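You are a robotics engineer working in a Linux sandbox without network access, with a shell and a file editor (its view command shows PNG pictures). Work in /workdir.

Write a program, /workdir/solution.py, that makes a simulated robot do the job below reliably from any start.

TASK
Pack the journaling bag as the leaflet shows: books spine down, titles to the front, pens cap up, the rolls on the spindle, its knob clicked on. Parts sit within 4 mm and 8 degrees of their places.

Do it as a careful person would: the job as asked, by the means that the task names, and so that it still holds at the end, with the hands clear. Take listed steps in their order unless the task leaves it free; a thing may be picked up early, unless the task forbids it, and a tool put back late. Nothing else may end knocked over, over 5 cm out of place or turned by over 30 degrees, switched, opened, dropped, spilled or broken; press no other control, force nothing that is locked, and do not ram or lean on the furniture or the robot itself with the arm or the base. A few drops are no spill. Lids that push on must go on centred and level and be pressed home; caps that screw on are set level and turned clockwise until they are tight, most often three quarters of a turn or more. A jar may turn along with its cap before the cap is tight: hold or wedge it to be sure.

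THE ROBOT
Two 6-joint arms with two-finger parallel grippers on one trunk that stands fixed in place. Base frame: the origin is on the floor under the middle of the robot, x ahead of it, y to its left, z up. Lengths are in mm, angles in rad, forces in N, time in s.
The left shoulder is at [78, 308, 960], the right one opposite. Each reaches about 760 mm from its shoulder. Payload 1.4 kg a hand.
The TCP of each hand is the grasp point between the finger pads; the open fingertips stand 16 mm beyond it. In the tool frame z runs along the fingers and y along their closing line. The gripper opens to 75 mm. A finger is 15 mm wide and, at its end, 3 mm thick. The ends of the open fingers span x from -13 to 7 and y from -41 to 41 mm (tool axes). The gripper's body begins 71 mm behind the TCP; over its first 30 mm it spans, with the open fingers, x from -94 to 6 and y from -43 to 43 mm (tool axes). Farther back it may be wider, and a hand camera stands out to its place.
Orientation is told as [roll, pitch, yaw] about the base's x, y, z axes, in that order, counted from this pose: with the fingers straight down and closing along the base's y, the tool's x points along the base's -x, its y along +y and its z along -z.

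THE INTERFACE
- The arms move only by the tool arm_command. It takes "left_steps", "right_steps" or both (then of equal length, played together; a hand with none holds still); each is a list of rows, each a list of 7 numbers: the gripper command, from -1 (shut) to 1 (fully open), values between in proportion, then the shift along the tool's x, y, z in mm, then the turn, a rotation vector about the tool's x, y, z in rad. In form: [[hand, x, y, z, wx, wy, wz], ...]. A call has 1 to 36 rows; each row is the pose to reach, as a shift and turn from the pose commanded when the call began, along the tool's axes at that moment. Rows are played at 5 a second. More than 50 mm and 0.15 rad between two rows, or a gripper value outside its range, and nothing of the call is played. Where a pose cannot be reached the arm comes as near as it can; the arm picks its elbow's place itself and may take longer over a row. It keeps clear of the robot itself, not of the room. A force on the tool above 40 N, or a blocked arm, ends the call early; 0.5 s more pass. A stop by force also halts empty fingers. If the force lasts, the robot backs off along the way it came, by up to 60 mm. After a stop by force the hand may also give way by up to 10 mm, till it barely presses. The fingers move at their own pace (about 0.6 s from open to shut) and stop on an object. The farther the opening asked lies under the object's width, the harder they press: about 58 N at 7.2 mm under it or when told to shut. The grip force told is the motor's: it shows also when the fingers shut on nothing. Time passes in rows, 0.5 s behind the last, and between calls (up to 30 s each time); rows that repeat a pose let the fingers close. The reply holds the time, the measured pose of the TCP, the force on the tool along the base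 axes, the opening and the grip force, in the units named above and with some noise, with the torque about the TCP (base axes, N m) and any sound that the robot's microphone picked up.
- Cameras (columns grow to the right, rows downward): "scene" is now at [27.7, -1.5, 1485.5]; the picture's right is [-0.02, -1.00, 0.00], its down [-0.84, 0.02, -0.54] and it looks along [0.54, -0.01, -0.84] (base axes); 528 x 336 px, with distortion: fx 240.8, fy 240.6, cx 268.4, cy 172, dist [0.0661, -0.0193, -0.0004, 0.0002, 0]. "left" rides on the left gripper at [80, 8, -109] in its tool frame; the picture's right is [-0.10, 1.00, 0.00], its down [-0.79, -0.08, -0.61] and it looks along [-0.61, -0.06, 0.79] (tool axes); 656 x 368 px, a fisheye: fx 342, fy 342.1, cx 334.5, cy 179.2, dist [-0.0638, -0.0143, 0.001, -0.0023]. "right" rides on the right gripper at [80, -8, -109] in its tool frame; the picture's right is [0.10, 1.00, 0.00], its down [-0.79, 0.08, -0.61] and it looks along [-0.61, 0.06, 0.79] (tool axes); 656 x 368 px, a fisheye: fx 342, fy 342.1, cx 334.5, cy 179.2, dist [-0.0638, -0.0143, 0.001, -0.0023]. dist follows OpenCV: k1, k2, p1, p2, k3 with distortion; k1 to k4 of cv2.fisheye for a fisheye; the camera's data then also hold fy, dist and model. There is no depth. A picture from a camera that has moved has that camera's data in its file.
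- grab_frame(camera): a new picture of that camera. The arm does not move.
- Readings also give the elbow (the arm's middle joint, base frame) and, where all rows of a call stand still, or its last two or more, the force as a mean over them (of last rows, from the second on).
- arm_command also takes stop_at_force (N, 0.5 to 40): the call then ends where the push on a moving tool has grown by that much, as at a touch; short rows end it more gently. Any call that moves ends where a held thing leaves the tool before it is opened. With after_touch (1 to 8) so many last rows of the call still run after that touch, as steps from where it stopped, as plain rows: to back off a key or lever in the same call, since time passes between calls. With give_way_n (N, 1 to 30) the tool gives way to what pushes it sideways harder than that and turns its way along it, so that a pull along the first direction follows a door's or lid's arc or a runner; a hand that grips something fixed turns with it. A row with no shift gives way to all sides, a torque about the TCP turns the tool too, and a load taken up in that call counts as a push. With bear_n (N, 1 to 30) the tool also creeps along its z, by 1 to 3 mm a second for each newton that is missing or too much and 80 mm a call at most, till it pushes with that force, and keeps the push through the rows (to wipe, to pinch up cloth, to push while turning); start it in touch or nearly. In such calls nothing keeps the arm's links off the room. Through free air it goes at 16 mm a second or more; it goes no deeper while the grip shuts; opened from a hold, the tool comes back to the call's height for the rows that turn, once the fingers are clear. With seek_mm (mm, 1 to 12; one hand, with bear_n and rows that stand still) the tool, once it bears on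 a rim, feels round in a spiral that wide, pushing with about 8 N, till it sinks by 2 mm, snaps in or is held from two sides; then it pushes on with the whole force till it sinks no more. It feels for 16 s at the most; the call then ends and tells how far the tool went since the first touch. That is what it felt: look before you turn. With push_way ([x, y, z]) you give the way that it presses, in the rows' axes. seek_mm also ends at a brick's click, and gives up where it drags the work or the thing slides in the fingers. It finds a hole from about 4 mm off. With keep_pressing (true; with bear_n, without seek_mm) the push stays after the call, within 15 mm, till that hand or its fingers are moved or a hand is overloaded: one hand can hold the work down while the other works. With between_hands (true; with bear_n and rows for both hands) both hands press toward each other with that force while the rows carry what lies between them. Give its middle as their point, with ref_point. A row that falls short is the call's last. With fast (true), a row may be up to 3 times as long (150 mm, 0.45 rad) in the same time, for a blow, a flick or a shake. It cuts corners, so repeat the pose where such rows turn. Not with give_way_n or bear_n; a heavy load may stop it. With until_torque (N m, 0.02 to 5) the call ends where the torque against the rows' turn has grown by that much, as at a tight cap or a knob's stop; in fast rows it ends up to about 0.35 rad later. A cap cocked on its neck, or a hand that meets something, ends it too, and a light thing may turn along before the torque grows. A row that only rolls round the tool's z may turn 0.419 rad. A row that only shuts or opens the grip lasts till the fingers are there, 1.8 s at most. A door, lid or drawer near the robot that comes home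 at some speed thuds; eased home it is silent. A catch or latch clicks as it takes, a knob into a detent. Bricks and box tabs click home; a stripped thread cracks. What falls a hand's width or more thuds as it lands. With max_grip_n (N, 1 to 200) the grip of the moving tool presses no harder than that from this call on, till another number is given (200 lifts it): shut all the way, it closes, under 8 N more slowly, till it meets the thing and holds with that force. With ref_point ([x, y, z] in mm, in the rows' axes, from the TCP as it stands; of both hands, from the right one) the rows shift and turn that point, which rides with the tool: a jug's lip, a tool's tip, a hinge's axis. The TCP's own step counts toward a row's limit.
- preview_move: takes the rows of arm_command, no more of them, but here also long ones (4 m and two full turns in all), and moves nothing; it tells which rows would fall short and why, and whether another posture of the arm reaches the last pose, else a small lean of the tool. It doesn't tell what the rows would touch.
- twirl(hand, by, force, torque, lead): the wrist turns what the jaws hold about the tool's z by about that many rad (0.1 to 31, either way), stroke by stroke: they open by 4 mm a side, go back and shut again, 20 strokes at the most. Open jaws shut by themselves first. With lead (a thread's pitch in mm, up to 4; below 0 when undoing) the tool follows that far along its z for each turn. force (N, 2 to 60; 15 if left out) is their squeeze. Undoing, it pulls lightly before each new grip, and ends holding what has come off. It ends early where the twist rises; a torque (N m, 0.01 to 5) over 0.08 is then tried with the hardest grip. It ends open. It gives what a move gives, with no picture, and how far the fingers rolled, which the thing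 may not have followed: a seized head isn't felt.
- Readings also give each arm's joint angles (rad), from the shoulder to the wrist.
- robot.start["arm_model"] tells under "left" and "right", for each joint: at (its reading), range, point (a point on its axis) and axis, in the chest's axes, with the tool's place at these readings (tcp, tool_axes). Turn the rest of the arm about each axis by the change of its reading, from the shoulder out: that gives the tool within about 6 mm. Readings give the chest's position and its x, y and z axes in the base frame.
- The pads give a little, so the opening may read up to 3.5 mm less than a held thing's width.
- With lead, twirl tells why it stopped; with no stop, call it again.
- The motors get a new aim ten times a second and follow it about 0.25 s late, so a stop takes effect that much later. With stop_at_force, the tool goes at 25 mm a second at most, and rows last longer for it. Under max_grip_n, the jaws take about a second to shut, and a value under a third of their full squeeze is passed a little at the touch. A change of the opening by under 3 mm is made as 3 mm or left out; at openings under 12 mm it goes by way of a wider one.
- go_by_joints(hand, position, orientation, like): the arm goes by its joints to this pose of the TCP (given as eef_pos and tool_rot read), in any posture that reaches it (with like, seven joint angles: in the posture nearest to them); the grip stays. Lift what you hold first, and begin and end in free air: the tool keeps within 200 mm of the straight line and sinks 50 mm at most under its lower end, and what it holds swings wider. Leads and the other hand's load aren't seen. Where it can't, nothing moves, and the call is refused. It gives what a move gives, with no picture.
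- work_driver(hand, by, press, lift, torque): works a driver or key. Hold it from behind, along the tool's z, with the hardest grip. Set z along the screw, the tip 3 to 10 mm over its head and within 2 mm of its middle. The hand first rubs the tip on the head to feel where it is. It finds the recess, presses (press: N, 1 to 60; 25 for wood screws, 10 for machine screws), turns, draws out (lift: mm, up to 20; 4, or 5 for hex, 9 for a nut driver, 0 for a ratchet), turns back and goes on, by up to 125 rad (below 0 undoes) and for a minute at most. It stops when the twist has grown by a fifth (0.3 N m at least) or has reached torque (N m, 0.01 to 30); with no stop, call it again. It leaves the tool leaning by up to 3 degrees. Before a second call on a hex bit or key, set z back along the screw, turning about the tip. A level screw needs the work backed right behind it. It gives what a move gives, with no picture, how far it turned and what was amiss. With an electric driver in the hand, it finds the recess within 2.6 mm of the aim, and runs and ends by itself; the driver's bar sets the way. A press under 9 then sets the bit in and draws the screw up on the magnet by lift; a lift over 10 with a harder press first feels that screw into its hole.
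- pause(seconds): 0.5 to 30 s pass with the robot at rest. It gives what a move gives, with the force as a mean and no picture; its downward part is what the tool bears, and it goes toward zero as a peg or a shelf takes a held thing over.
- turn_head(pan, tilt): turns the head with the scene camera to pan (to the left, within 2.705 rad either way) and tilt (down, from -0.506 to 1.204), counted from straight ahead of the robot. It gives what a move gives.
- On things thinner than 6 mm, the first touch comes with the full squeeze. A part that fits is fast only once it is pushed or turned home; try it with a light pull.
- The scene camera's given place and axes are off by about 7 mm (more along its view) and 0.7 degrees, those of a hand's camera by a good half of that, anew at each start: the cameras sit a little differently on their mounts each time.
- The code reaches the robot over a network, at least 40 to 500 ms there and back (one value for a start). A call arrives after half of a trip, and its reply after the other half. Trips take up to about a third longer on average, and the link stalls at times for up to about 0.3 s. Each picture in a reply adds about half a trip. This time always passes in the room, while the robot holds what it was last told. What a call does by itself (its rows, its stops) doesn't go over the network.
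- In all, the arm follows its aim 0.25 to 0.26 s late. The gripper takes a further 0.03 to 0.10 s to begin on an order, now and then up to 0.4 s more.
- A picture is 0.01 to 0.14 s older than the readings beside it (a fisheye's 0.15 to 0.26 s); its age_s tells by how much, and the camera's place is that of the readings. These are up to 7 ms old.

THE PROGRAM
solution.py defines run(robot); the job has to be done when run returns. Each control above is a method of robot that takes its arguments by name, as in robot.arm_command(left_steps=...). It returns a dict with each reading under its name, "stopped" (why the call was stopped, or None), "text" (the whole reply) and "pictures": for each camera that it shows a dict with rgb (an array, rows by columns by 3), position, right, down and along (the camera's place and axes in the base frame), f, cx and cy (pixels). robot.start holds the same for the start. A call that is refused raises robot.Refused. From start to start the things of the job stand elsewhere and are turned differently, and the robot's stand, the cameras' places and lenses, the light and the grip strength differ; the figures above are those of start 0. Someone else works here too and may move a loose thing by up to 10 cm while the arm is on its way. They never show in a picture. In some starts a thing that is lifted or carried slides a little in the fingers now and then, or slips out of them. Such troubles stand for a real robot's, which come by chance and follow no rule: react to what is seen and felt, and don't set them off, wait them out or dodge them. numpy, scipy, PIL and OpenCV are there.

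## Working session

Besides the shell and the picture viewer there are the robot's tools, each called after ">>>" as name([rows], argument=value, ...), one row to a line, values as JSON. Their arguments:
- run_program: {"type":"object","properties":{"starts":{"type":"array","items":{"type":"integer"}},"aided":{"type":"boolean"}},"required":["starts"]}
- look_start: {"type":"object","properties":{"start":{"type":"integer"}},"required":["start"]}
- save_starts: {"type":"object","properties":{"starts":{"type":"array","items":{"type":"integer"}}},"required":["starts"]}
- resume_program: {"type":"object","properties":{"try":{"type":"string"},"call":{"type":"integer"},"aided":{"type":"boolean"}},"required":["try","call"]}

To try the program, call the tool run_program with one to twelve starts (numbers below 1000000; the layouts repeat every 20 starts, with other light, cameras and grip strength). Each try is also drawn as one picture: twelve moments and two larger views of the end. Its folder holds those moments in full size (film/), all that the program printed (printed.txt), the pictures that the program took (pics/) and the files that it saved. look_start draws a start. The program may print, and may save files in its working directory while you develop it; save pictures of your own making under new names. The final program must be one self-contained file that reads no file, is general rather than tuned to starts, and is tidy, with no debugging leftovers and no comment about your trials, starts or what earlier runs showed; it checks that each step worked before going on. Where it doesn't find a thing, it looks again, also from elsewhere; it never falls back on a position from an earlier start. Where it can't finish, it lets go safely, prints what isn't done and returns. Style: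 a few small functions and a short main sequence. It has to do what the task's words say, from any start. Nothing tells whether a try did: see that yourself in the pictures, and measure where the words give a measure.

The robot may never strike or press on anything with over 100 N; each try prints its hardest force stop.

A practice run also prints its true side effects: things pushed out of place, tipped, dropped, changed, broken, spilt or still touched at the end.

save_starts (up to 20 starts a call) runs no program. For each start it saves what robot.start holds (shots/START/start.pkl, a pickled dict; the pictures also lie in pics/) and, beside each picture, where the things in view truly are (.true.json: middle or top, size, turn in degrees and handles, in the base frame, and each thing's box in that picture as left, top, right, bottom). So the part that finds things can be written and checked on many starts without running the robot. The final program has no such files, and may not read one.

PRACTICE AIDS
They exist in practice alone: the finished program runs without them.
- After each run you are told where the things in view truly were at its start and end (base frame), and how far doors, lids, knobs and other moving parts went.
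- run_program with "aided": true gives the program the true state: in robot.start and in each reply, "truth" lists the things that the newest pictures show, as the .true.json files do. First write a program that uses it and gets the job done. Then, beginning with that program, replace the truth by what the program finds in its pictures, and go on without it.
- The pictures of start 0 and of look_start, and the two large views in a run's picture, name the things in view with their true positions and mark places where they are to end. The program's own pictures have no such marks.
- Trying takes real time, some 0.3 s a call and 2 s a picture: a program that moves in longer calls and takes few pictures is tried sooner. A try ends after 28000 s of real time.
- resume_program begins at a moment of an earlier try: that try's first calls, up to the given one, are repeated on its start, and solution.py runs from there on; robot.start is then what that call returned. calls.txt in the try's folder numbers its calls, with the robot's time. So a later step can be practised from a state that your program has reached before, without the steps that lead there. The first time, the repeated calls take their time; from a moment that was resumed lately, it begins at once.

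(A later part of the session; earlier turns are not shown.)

View /workdir/v/g0.png

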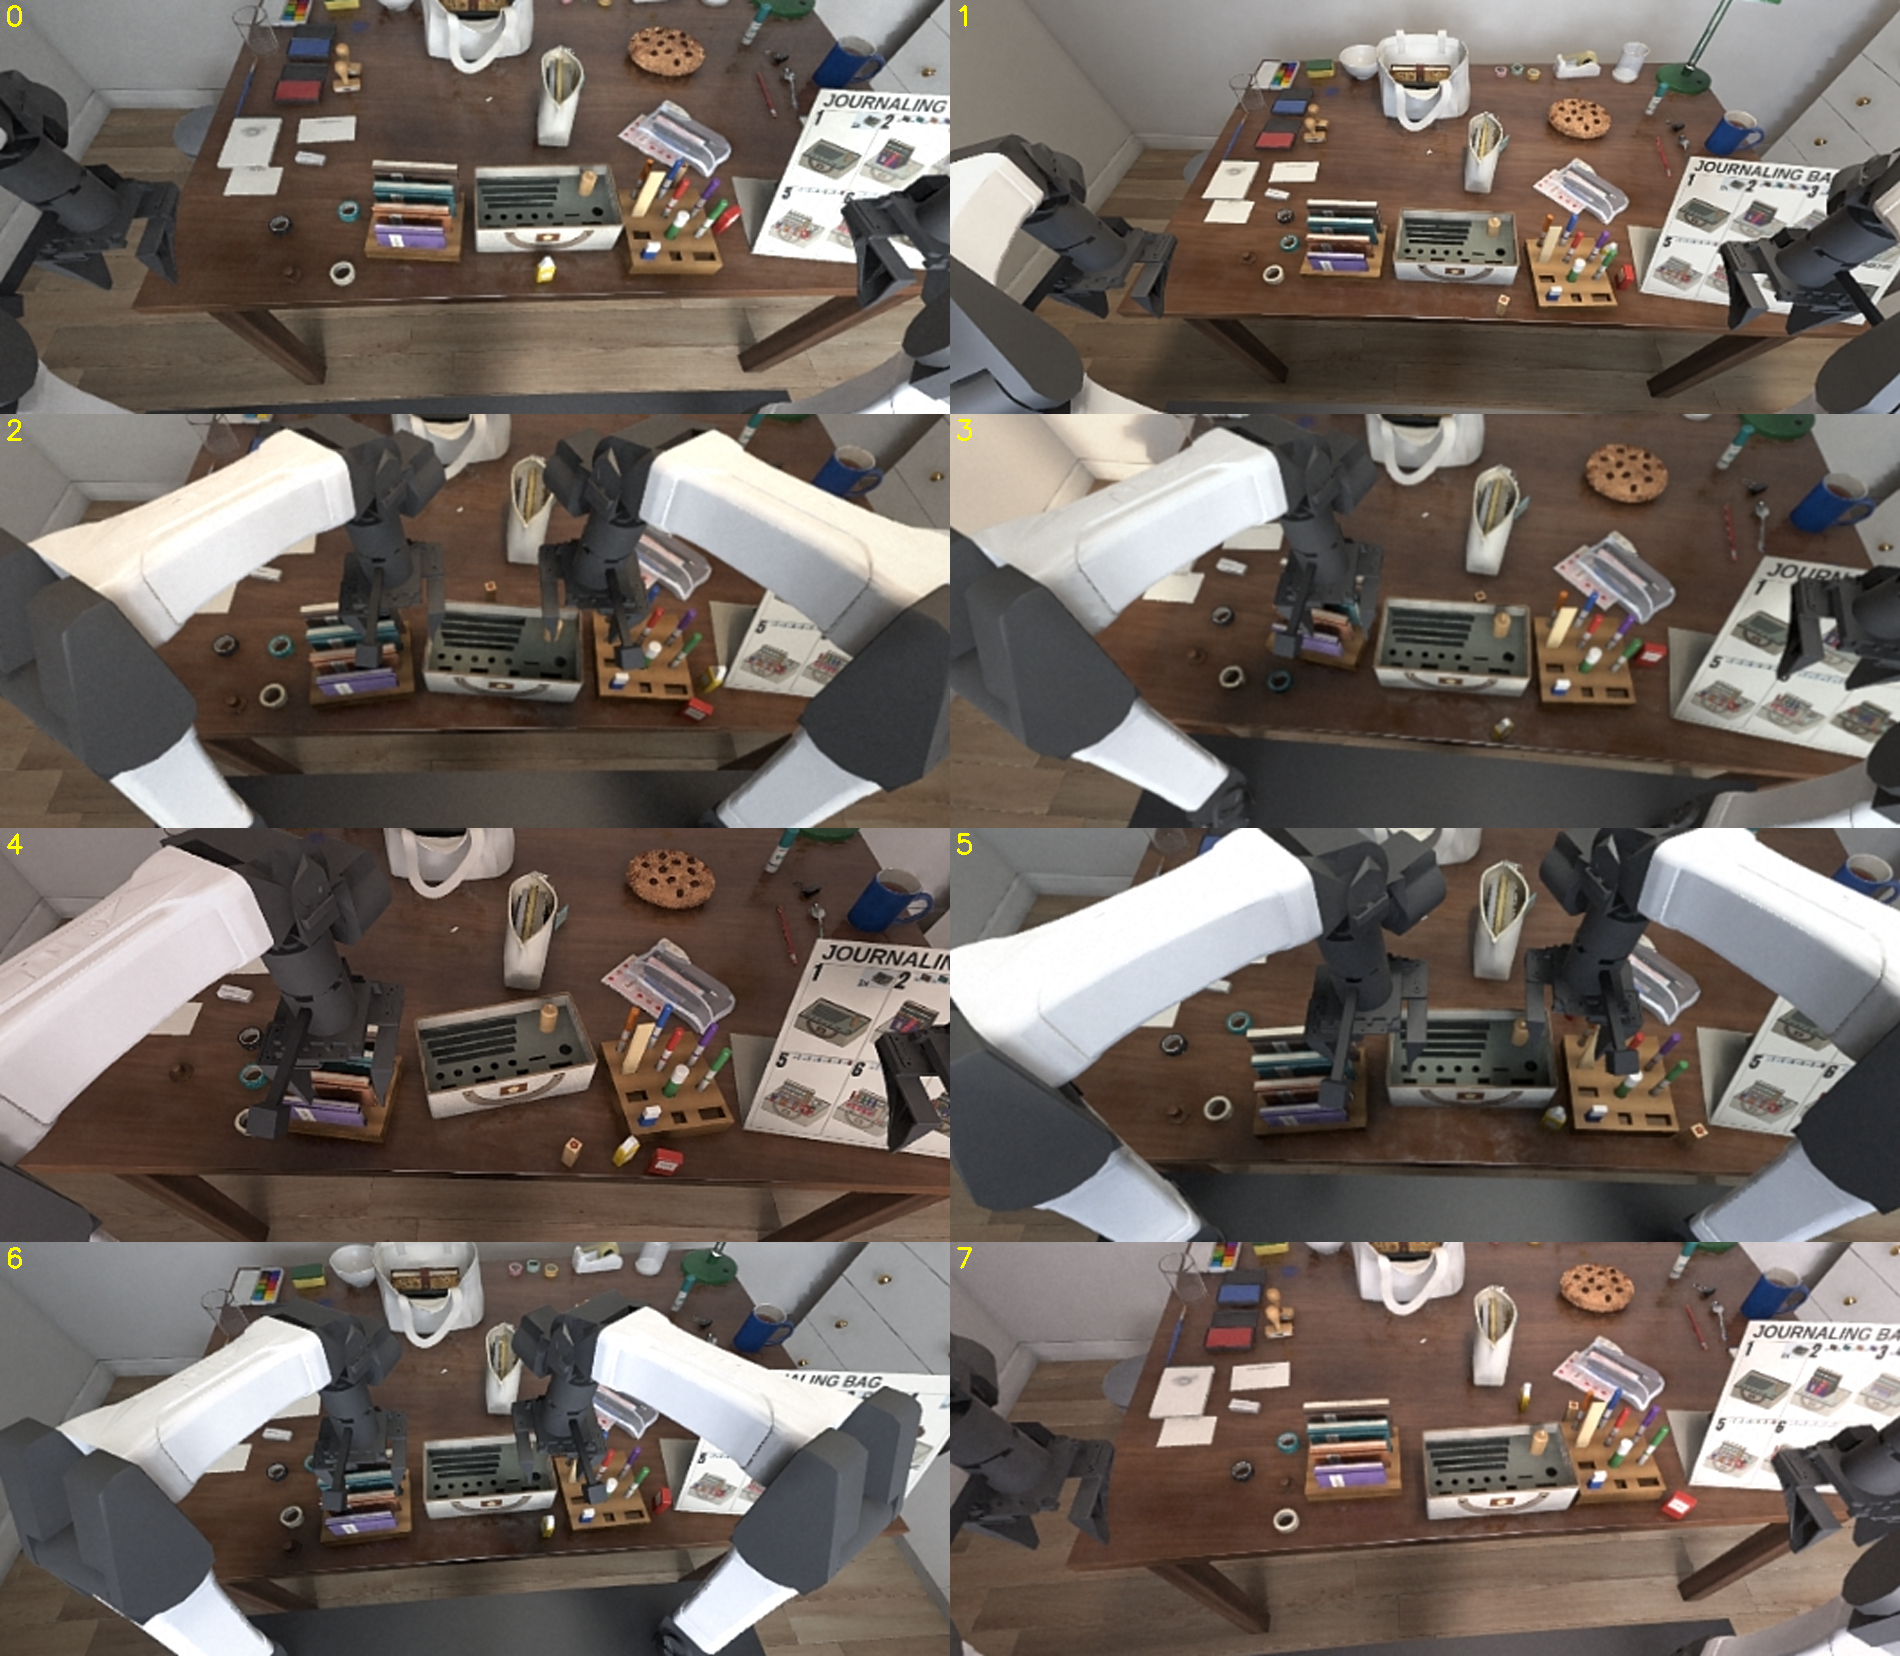

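View /workdir/v/g1.png

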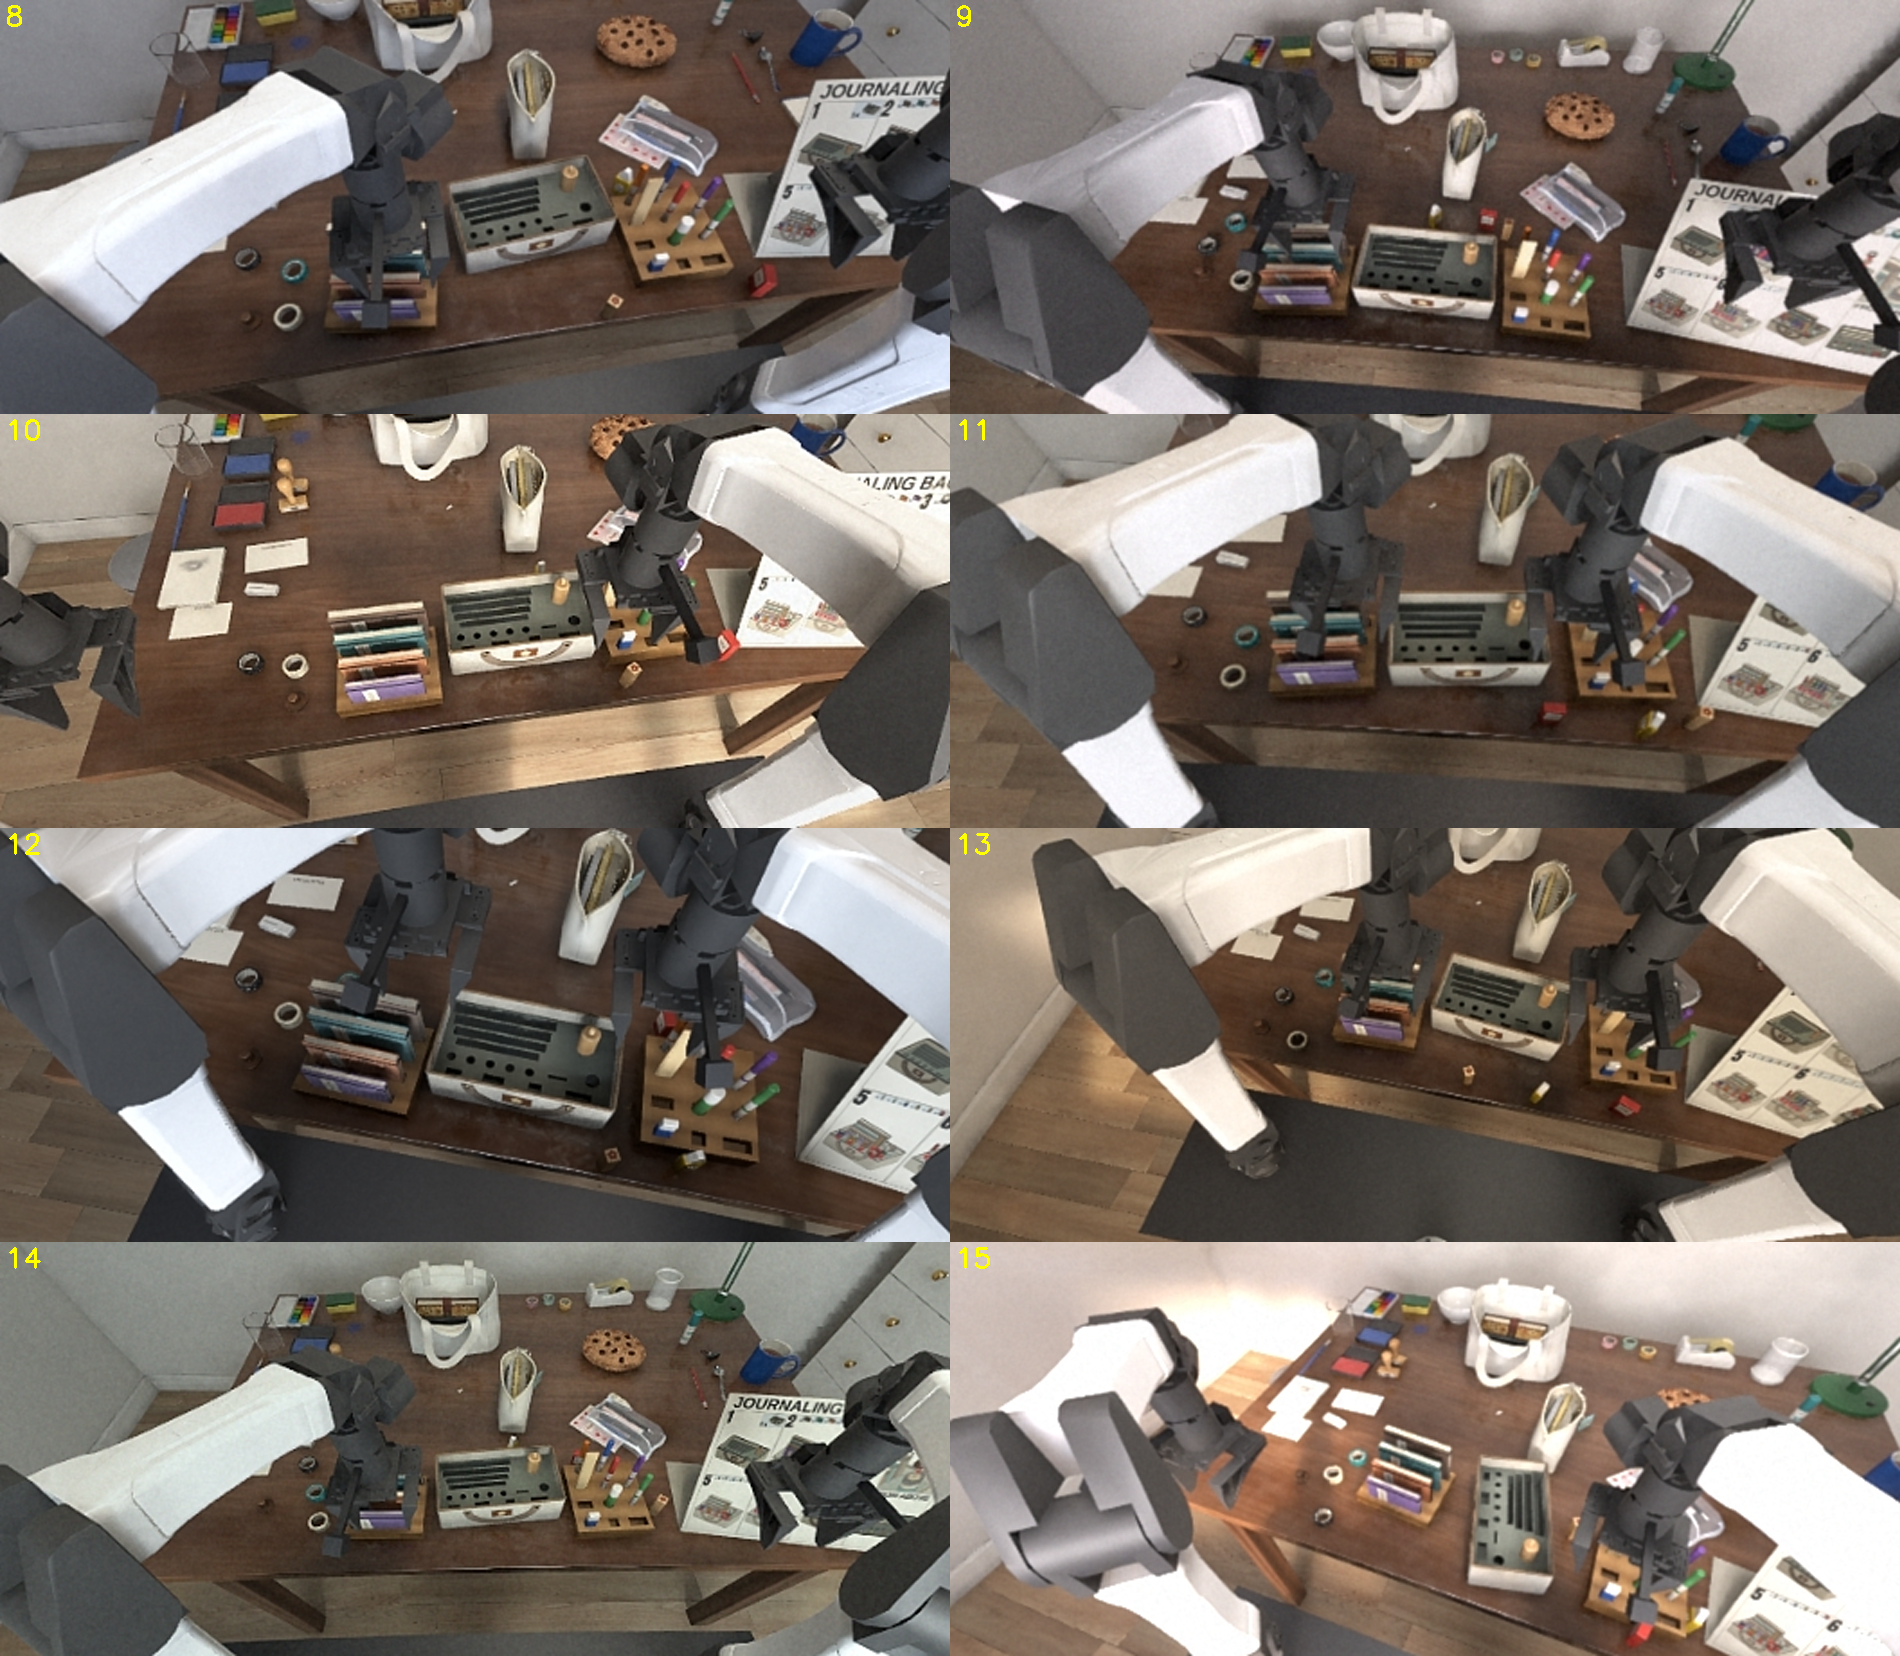

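View /workdir/v/g2.png

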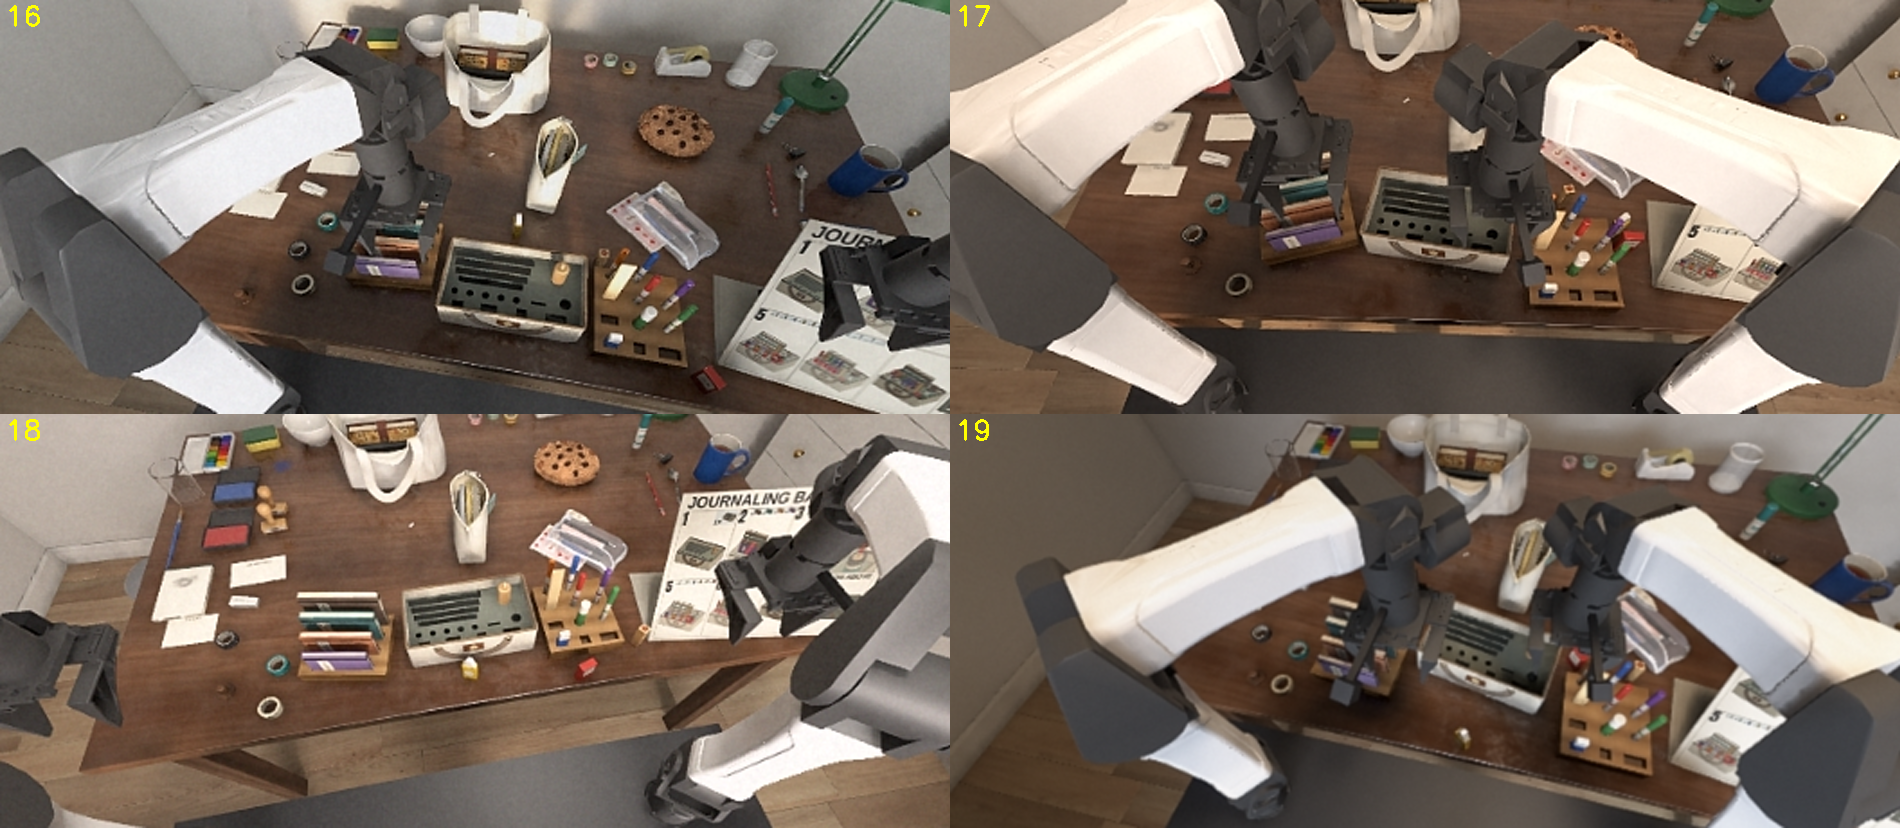

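```bash
cd /workdir; mkdir -p dev; cat > dev/base0.py <<'EOF'
import numpy as np, cv2, time, pickle
from scipy.spatial.transform import Rotation as Rot
R0=np.diag([-1.,1,-1])
def rpy(r): return Rot.from_euler('xyz',r).as_matrix()@R0
def rv(v): return Rot.from_rotvec(v).as_matrix()
def lg(R): return Rot.from_matrix(R).as_rotvec()
class Bot:
    def __init__(s,robot):
        s.r=robot; s.st=robot.start; s.g={'left':1.,'right':1.}
        s.cmd={h:s.pose(h) for h in s.g}
    def pose(s,h): return np.array(s.st[h+'_eef_pos'],float), rpy(s.st[h+'_tool_rot'])
    def go(s,h,p,R,g=None,step=40.,**kw):
        if g is not None: s.g[h]=g
        p=np.array(p,float)
        p0,Q=s.cmd[h]
        d=Q.T@(p-p0); w=lg(Q.T@R)
        n=int(max(1,np.ceil(np.linalg.norm(d)/step),np.ceil(np.linalg.norm(w)/0.12)))
        rows=[[s.g[h],*(d*(i+1)/n),*(w*(i+1)/n)] for i in range(n)]
        rows+= [rows[-1]]*2
        s.st=s.r.arm_command(**{h+'_steps':[[float(x) for x in r] for r in rows]},**kw)
        s.cmd[h]=(p,R)
        q,M=s.pose(h)
        print(h,'go',p.round(1),'err',(q-p).round(1),np.degrees(lg(M@R.T)).round(1),s.st['stopped'],'F',s.st[h+'_force'],list(s.st.get('pictures',{})))
        return s.st
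    def grab(s,c):
        s.st2=s.r.grab_frame(camera=c); return s.st2
EOF
cat dev/base0.py > solution.py; cat >> solution.py <<'EOF'
def run(robot):
    b=Bot(robot)
    print([x for x in dir(robot) if not x.startswith('_')])
    print(robot.start.get('truth'))
    st=b.go('right',[300,-550,1080],rpy([0,0,0]))
    print(st['text']); print(st.keys())
    r=b.grab('right'); print(r['text']); print(r.keys())
    r=robot.turn_head(pan=-0.95,tilt=0.7); print(r['text'],r.keys())
    b.grab('scene')
    b.go('right',[380,-650,1020],rpy([0,0,-0.3])); b.grab('right')
    b.go('right',[330,-780,1020],rpy([0,0,-0.3])); b.grab('right')
    b.go('right',[400,-400,1050],rpy([0,0,0])); b.grab('right')
    b.go('right',[480,-145,1000],rpy([0,0,0])); b.grab('right')
    b.go('right',[480,-145,950],rpy([0,0.4,0])); r=b.grab('right')
    print(r.get('truth'))
    b.go('left',[420,330,900],rpy([0,0,0])); r=b.grab('left')
    print(r.get('truth'))
EOF
```

```text
(no output)
```

>>> run_program(starts=[0], aided=true)

```text
start 0: the program ran to its end; ended at 20 s after 16 calls; force stops 0; side effects: none; picture: runs/003_start0/film.png
truly, at the start (base frame, mm): journaling bag middle [530.0, -145.0, 805.0], turned -90.0 degrees; ticket album middle [462.0, 110.0, 796.0], turned -95.0 degrees; pocket diary middle [499.0, 106.0, 802.0], turned -95.0 degrees; sketchbook middle [537.0, 103.0, 808.0], turned -95.0 degrees; travel journal middle [575.0, 100.0, 816.0], turned -95.0 degrees; felt pen middle [509.0, -382.0, 823.0], turned -92.0 degrees; felt pen middle [557.0, -331.0, 823.0], turned -92.0 degrees; felt pen middle [462.0, -432.0, 823.0], turned -92.0 degrees; felt pen middle [555.0, -383.0, 823.0], turned -92.0 degrees; felt pen middle [508.0, -434.0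, 823.0], turned -92.0 degrees; short ruler middle [515.0, -330.0, 831.0], turned -92.0 degrees; paste stick middle [463.0, -380.0, 810.0], turned -92.0 degrees; sleeved eraser middle [419.0, -327.0, 798.0], turned -92.0 degrees; correction roller middle [397.0, -137.0, 786.0], turned 100.0 degrees; peg stamp middle [615.0, -437.0, 780.0], turned 148.0 degrees; small ink pad middle [502.0, -504.0, 777.0], turned 123.0 degrees
truly, at the end (base frame, mm): journaling bag middle [530.0, -145.0, 805.0], turned -90.0 degrees; ticket album middle [462.0, 110.0, 796.0], turned -95.0 degrees; pocket diary middle [499.0, 106.0, 802.0], turned -95.0 degrees; sketchbook middle [537.0, 103.0, 808.0], turned -95.0 degrees; travel journal middle [575.0, 100.0, 816.0], turned -95.0 degrees; felt pen middle [509.0, -382.0, 823.0], turned -92.0 degrees; felt pen middle [557.0, -331.0, 823.0], turned -92.0 degrees; felt pen middle [462.0, -432.0, 823.0], turned -92.0 degrees; felt pen middle [555.0, -383.0, 823.0], turned -92.0 degrees; felt pen middle [508.0, -434.0, 823.0], turned -92.0 degrees; short ruler middle [515.0, -330.0, 831.0], turned -92.0 degrees; paste stick middle [463.0, -380.0, 810.0], turned -92.0 degrees; sleeved eraser middle [419.0, -327.0, 798.0], turned -92.0 degrees; correction roller middle [397.0, -137.0, 786.0], turned 100.0 degrees; peg stamp middle [615.0, -437.0, 780.0], turned 148.0 degrees; small ink pad middle [502.0, -504.0, 777.0], turned 123.0 degrees
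pad', 'centre': [502.0, -504.0, 777.0], 'size': [36.0, 17.0, 54.0], 'yaw': 123.0, 'tilt': 0, 'foot_top_z': [750.0, 804.0]}]
left go [420. 330. 900.] err [-3.9  3.1  1.6] [ 0.4  0.1 -0. ] None F [-2.1, -0.5, -0.2] []
[{'name': 'journaling bag', 'centre': [530.0, -145.0, 805.0], 'size': [270.0, 150.0, 111.0], 'yaw': -90.0, 'tilt': 0, 'foot_top_z': [750.0, 861.0]}, {'name': 'ticket album', 'centre': [462.0, 110.0, 796.0], 'size': [125.0, 10.0, 80.0], 'yaw': -95.0, 'tilt': 0, 'foot_top_z': [756.0, 836.0]}, {'name': 'pocket diary', 'centre': [499.0, 106.0, 802.0], 'size': [140.0, 12.0, 92.0], 'yaw': -95.0, 'tilt': 0, 'foot_top_z': [756.0, 848.0]}, {'name': 'sketchbook', 'centre': [537.0, 103.0, 808.0], 'size': [148.0, 14.0, 105.0], 'yaw': -95.0, 'tilt': 0, 'foot_top_z': [756.0, 861.0]}, {'name': 'travel journal', 'centre': [575.0, 100.0, 816.0], 'size': [160.0, 16.0, 120.0], 'yaw': -95.0, 'tilt': 0, 'foot_top_z': [756.0, 876.0]}, {'name': 'felt pen', 'centre': [509.0, -382.0, 823.0], 'size': [13.0, 13.0, 135.0], 'yaw': -92.0, 'tilt': 0, 'foot_top_z': [756.0, 891.0]}, {'name': 'felt pen', 'centre': [557.0, -331.0, 823.0], 'size': [13.0, 13.0, 135.0], 'yaw': -92.0, 'tilt': 0, 'foot_top_z': [756.0, 891.0]}, {'name': 'felt pen', 'centre': [462.0, -432.0, 823.0], 'size': [13.0, 13.0, 135.0], 'yaw': -92.0, 'tilt': 0, 'foot_top_z': [756.0, 891.0]}, {'name': 'felt pen', 'centre': [555.0, -383.0, 823.0], 'size': [13.0, 13.0, 135.0], 'yaw': -92.0, 'tilt': 0, 'foot_top_z': [756.0, 891.0]}, {'name': 'felt pen', 'centre': [508.0, -434.0, 823.0], 'size': [13.0, 13.0, 135.0], 'yaw': -92.0, 'tilt': 0, 'foot_top_z': [756.0, 891.0]}, {'name': 'short ruler', 'centre': [515.0, -330.0, 831.0], 'size': [26.0, 4.0, 150.0], 'yaw': -92.0, 'tilt': 3, 'foot_top_z': [756.0, 906.0]}, {'name': 'paste stick',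 'centre': [463.0, -380.0, 810.0], 'size': [20.0, 20.0, 85.0], 'yaw': -92.0, 'tilt': 0, 'foot_top_z': [768.0, 853.0]}, {'name': 'sleeved eraser', 'centre': [419.0, -327.0, 798.0], 'size': [22.0, 12.0, 60.0], 'yaw': -92.0, 'tilt': 0, 'foot_top_z': [768.0, 828.0]}, {'name': 'correction roller', 'centre': [397.0, -137.0, 786.0], 'size': [30.0, 16.0, 72.0], 'yaw': 100.0, 'tilt': 0, 'foot_top_z': [750.0, 822.0]}, {'name': 'peg stamp', 'centre': [615.0, -437.0, 780.0], 'size': [18.0, 18.0, 61.0], 'yaw': 148.0, 'tilt': 0, 'foot_top_z': [750.0, 811.0]}, {'name': 'small ink pad', 'centre': [502.0, -504.0, 777.0], 'size': [36.0, 17.0, 54.0], 'yaw': 123.0, 'tilt': 0, 'foot_top_z': [750.0, 804.0]}]
```

```bash
cd /workdir; ls runs/003_start0 runs/003_start0/*/; cut -c1-300 runs/003_start0/printed.txt; cat runs/003_start0/calls.txt | cut -c1-200
```

```text
runs/003_start0:
calls.txt
film
film.png
pics
printed.txt
solution.py

runs/003_start0/film/:
00_0s.png
01_0s.png
02_4s.png
03_4s.png
04_4s.png
05_12s.png
06_12s.png
07_19s.png
08_19s.png
09_19s.png
10_20s.png
11_20s.png

runs/003_start0/pics/:
000_left.json
000_left.png
000_right.json
000_right.png
000_scene.json
000_scene.png
002_right.json
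002_right.png
004_scene.json
004_scene.png
006_right.json
006_right.png
008_right.json
008_right.png
011_right.json
011_right.png
013_right.json
013_right.png
015_right.json
015_right.png
018_left.json
018_left.png
['Refused', 'start']
[{'name': 'journaling bag', 'centre': [530.0, -145.0, 805.0], 'size': [270.0, 150.0, 111.0], 'yaw': -90.0, 'tilt': 0, 'foot_top_z': [750.0, 861.0]}, {'name': 'ticket album', 'centre': [462.0, 110.0, 796.0], 'size': [125.0, 10.0, 80.0], 'yaw': -95.0, 'tilt': 0, 'foot_top_z': [756.0, 836.0]}, {'name':
right go [ 300. -550. 1080.] err [-54.5  32.  -48.1] [-0.8 -0.2 -0.1] None F [-2.2, 1.5, -2.1] []
time_s: 0.9
left_eef_pos: [293.2, 418.7, 986.0]
left_tool_rot: [0.018, 0.002, 0.004]
left_force: [0.2, -0.4, 0.7]
left_wrist_torque: [0.0, -0.01, -0.02]
left_gripper_width: 75.0
left_finger_force: 0.1
left_joint angles: [-0.396, 0.106, 0.0, 1.689, 1.339, 1.587, -0.393]
left_elbow: [104.0, 318.9, 1223.1]
right_eef_pos: [245.5, -518.0, 1031.9]
right_tool_rot: [-0.014, -0.004, -0.002]
right_force: [-2.2, 1.5, -2.1]
right_wrist_torque: [0.0, -0.02, 0.04]
right_gripper_width: 75.0
right_finger_force: 0.1
right_joint angles: [-0.756, 0.178, 0.0, 1.424, 1.527, 1.58, -0.754]
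right_elbow: [108.9, -346.0, 1220.0]
right hand out of reach, approached as far as the arm can: row 1 (row 1: joint 4 at its end (1 is at the shoulder); short by 6.0 mm and 0.0 rad)
right joints allow a turn about the tool's z of: [0.524, -1.222]
chest position: [-0.1, -0.1, 960.0]
chest axes: [[1.0, 0.0, 0.0], [0.0, 1.0, 0.0], [0.0, 0.0, 1.0]]
head pan, tilt: [-0.019, 1.005]
dict_keys(['stopped', 'text', 'time_s', 'left_eef_pos', 'left_tool_rot', 'left_force', 'left_wrist_torque', 'left_gripper_width', 'left_finger_force', 'left_joint angles', 'left_elbow', 'right_eef_pos', 'right_tool_rot', 'right_force', 'right_wrist_torque', 'right_gripper_width', 'right_finger_force
taken
dict_keys(['stopped', 'text', 'taken', 'truth', 'pictures'])
time_s: 3.7
left_eef_pos: [293.2, 418.7, 986.0]
left_tool_rot: [0.018, 0.002, 0.004]
left_force: [0.3, 0.2, -0.9]
left_wrist_torque: [0.01, 0.0, 0.03]
left_gripper_width: 75.0
left_finger_force: 0.0
left_joint angles: [-0.396, 0.106, 0.0, 1.689, 1.339, 1.587, -0.393]
left_elbow: [104.0, 318.9, 1223.1]
right_eef_pos: [245.9, -518.3, 1032.0]
right_tool_rot: [-0.016, -0.005, -0.002]
right_force: [-1.7, 1.2, -1.5]
right_wrist_torque: [-0.02, 0.0, 0.02]
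right_gripper_width: 75.0
right_finger_force: 0.0
right_joint angles: [-0.756, 0.178, 0.0, 1.422, 1.525, 1.58, -0.754]
right_elbow: [108.9, -346.0, 1220.0]
chest position: [-0.1, -0.1, 960.0]
chest axes: [[1.0, 0.0, 0.0], [0.0, 1.0, 0.0], [0.0, 0.0, 1.0]]
head pan, tilt: [-0.948, 0.7] dict_keys(['stopped', 'text', 'time_s', 'left_eef_pos', 'left_tool_rot', 'left_force', 'left_wrist_torque', 'left_gripper_width', 'left_finger_force', 'left_joint angles', 'left_elbow', 'right_eef_pos', 'right_tool_rot', 'right_force', 'right_wrist_torque', 'right_gripp
right go [ 380. -650. 1020.] err [-65.   50.3 -35.6] [-1.3 -0.6  3.5] None F [-3.7, 4.1, -1.2] []
right go [ 330. -780. 1020.] err [-17.8 168.3 -37.1] [-1.8 -0.9  2.7] None F [-2.6, 2.7, -2.1] []
right go [ 400. -400. 1050.] err [-41.5 171.8 -44.1] [-0.7 -0.9  3. ] None F [-1.7, -0.6, -0.9] []
right go [ 480. -145. 1000.] err [-81.8  56.9 -23.9] [-0.1 -1.4  3. ] None F [-3.7, -1.7, -2.4] []
right go [ 480. -145.  950.] err [-81.9  56.8  23. ] [  0.4 -23.8   3.1] None F [-3.3, -1.5, -0.5] []
[{'name': 'journaling bag', 'centre': [530.0, -145.0, 805.0], 'size': [270.0, 150.0, 111.0], 'yaw': -90.0, 'tilt': 0, 'foot_top_z': [750.0, 861.0]}, {'name': 'ticket album', 'centre': [462.0, 110.0, 796.0], 'size': [125.0, 10.0, 80.0], 'yaw': -95.0, 'tilt': 0, 'foot_top_z': [756.0, 836.0]}, {'name':
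left go [420. 330. 900.] err [-3.9  3.1  1.6] [ 0.4  0.1 -0. ] None F [-2.1, -0.5, -0.2] []
[{'name': 'journaling bag', 'centre': [530.0, -145.0, 805.0], 'size': [270.0, 150.0, 111.0], 'yaw': -90.0, 'tilt': 0, 'foot_top_z': [750.0, 861.0]}, {'name': 'ticket album', 'centre': [462.0, 110.0, 796.0], 'size': [125.0, 10.0, 80.0], 'yaw': -95.0, 'tilt': 0, 'foot_top_z': [756.0, 836.0]}, {'name':
1 0.9 s arm_command
2 1.4 s grab_frame
3 3.7 s turn_head
4 4.1 s grab_frame
5 6.1 s arm_command
6 6.5 s grab_frame
7 8.0 s arm_command
8 8.4 s grab_frame
9 11.9 s arm_command
10 12.4 s grab_frame
11 14.3 s arm_command
12 14.7 s grab_frame
13 16.1 s arm_command
14 16.5 s grab_frame
15 19.1 s arm_command
16 19.5 s grab_frame
```

View /workdir/runs/003_start0/film.png

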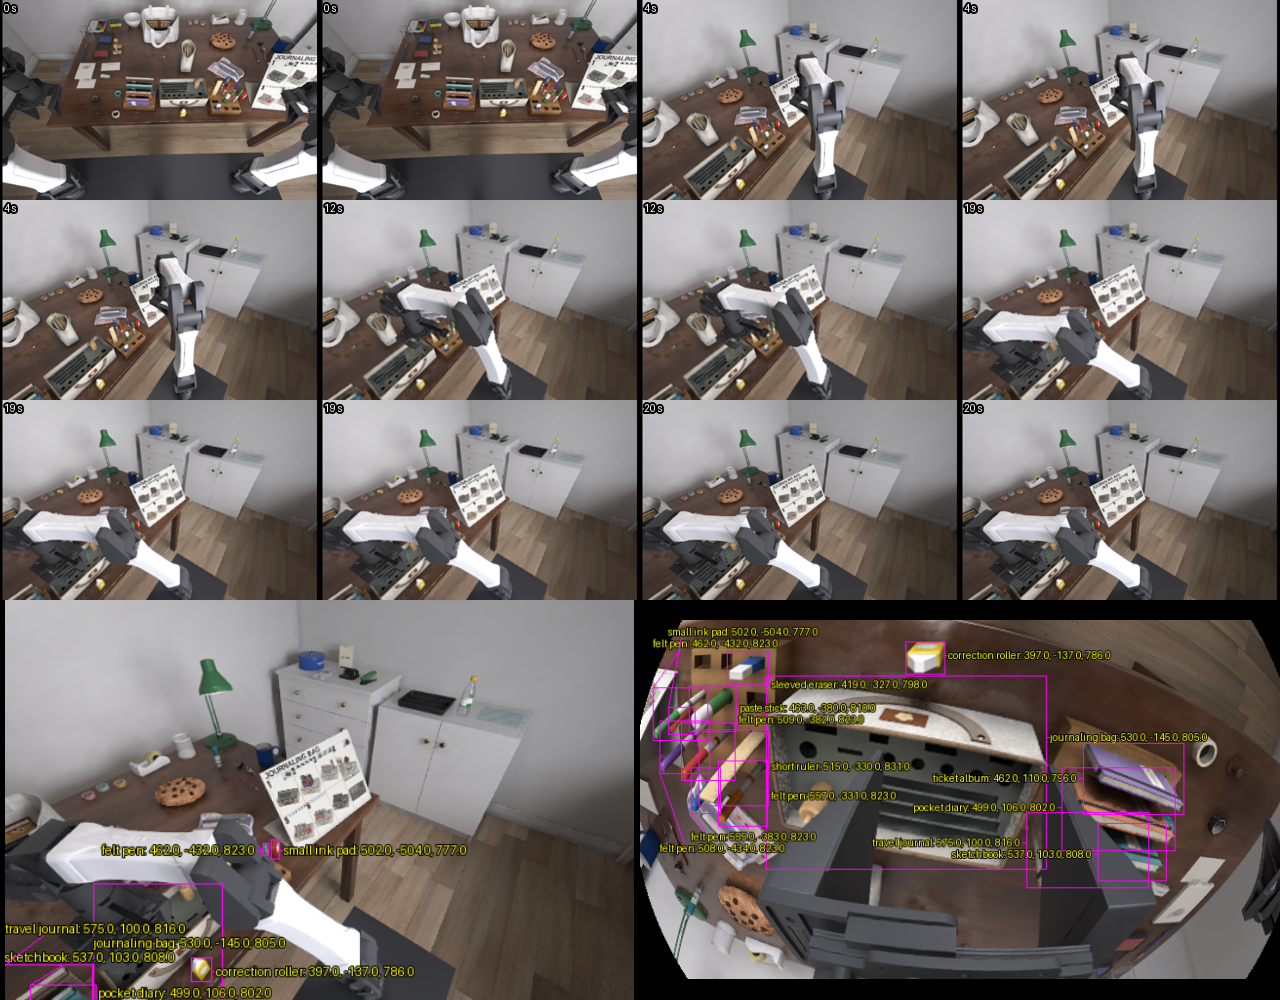

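```bash
cd /workdir; cat >> dev/base0.py <<'EOF'
class Kin:
    def __init__(s,m,chest):
        k=[0,1,3,4,5,6]
        s.at=np.array(m['at'])[k]; s.rng=np.array(m['range'])[k]
        s.pt=np.array(m['point'],float)[k]+chest; ax=np.array(m['axis'],float)[k]; s.ax=ax/np.linalg.norm(ax,axis=1)[:,None]
        s.tcp=np.array(m['tcp'])+chest; u,_,v=np.linalg.svd(np.array(m['tool_axes']).T); s.R=u@v
    def fk(s,q):
        R=np.eye(3); t=np.zeros(3); P=[];A=[]
        for i in range(6):
            P.append(R@s.pt[i]+t); A.append(R@s.ax[i])
            M=cv2.Rodrigues(s.ax[i]*(q[i]-s.at[i]))[0]
            t=t+R@(s.pt[i]-M@s.pt[i]); R=R@M
        return R@s.tcp+t,R@s.R,np.array(P),np.array(A)
    def ik(s,p,R,q=None):
        q=np.array(s.at if q is None else q,float)
        for it in range(60):
            a,M,P,A=s.fk(q)
            e=np.r_[p-a,300*cv2.Rodrigues(R@M.T)[0].ravel()]
            if np.linalg.norm(e)<0.05: break
            J=np.vstack([np.cross(A,a-P).T,300*A.T])
            dq=np.linalg.solve(J.T@J+25*np.eye(6),J.T@e)
            q=q+dq*min(1,0.4/np.abs(dq).max())
        return q,np.linalg.norm(e),np.minimum(q-s.rng[:,0],s.rng[:,1]-q)
EOF
cat > dev/ws.py <<'EOF'
from base0 import *
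d=pickle.load(open('../shots/0/start.pkl','rb'))
K=Kin(d['arm_model']['right'],np.array([0,0,960.]))
print(K.fk(np.array(d['right_joint angles'])[[0,1,3,4,5,6]])[0],d['right_eef_pos'])
for pitch in [0,-0.15,-0.3]:
  print('pitch',pitch)
  for x in range(150,750,50):
    zs=[]
    for z in range(750,1200,10):
        q,e,m=K.ik(np.array([x,-300,z]),rpy([0,pitch,0]))
        if e<1 and m.min()>0.01: zs.append(z)
    print(x,zs[:1],zs[-1:])
for yaw in np.arange(-3,3.1,0.5):
    q,e,m=K.ik(np.array([450,-300,900]),rpy([0,0,yaw])); print(yaw,q.round(2),round(e,1),m.min().round(2))
EOF
cd dev; python3 ws.py; grep -a "joints allow" ../runs/003_start0/printed.txt
```

```text
[ 226.39437207 -505.10029767 1014.23649169] [226.8, -505.0, 1014.5]
pitch 0
150 [750] [990]
200 [750] [1010]
250 [750] [1030]
300 [750] [1030]
350 [750] [1020]
400 [750] [1000]
450 [750] [970]
500 [750] [910]
550 [750] [770]
600 [] []
650 [] []
700 [] []
pitch -0.15
150 [760] [1010]
200 [750] [1040]
250 [750] [1050]
300 [750] [1060]
350 [750] [1060]
400 [750] [1040]
450 [750] [1020]
500 [750] [980]
550 [750] [910]
600 [] []
650 [] []
700 [] []
pitch -0.3
150 [800] [1020]
200 [750] [1060]
250 [750] [1080]
300 [750] [1090]
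350 [750] [1100]
400 [750] [1090]
450 [750] [1070]
500 [750] [1030]
550 [750] [980]
600 [750] [880]
650 [] []
700 [] []
-3.0 [-0.02  0.32  1.77  1.05  1.57  2.98] 0.0 -0.92
-2.5 [-0.07  0.36  1.72  1.06  1.57  2.43] 0.0 -0.37
-2.0 [-0.11  0.43  1.63  1.09  1.57  1.89] 0.0 0.17
-1.5 [-0.11  0.51  1.5   1.13  1.57  1.39] 0.0 0.41
-1.0 [-0.09  0.59  1.38  1.17  1.57  0.91] 0.0 0.36
-0.5 [-0.05  0.65  1.29  1.21  1.57  0.45] 0.0 0.33
0.0 [-0.    0.67  1.25  1.22  1.57  0.  ] 0.0 0.31
0.5 [ 0.05  0.65  1.29  1.21  1.57 -0.45] 0.0 0.33
1.0 [ 0.09  0.59  1.38  1.17  1.57 -0.91] 0.0 0.36
1.5 [ 0.11  0.51  1.5   1.13  1.57 -1.39] 0.0 0.41
2.0 [ 0.11  0.43  1.63  1.09  1.57 -1.89] 0.0 0.17
2.5 [ 0.07  0.36  1.72  1.06  1.57 -2.43] 0.0 -0.37
3.0 [ 0.02  0.32  1.77  1.05  1.57 -2.98] 0.0 -0.92
right joints allow a turn about the tool's z of: [0.524, -1.222]
dict_keys(['stopped', 'text', 'time_s', 'left_eef_pos', 'left_tool_rot', 'left_force', 'left_wrist_torque', 'left_gripper_width', 'left_finger_force', 'left_joint angles', 'left_elbow', 'right_eef_pos', 'right_tool_rot', 'right_force', 'right_wrist_torque', 'right_gripper_width', 'right_finger_force', 'right_joint angles', 'right_elbow', 'right hand out of reach, approached as far as the arm can', "right joints allow a turn about the tool's z of", 'chest position', 'chest axes', 'head pan, tilt', 'truth', 'pictures'])
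```

```bash
cd /workdir; python3 -c "
import cv2,numpy as np
ims=[cv2.imread(f'runs/003_start0/pics/{n}.png') for n in ['006_right','008_right','015_right','018_left']]
ims=[cv2.resize(i[::-1,::-1],None,fx=1.45,fy=1.45,interpolation=cv2.INTER_CUBIC) for i in ims]
cv2.imwrite('v/a.png',np.vstack([np.hstack(ims[:2]),np.hstack(ims[2:])]))"
```

```text
(no output)
```

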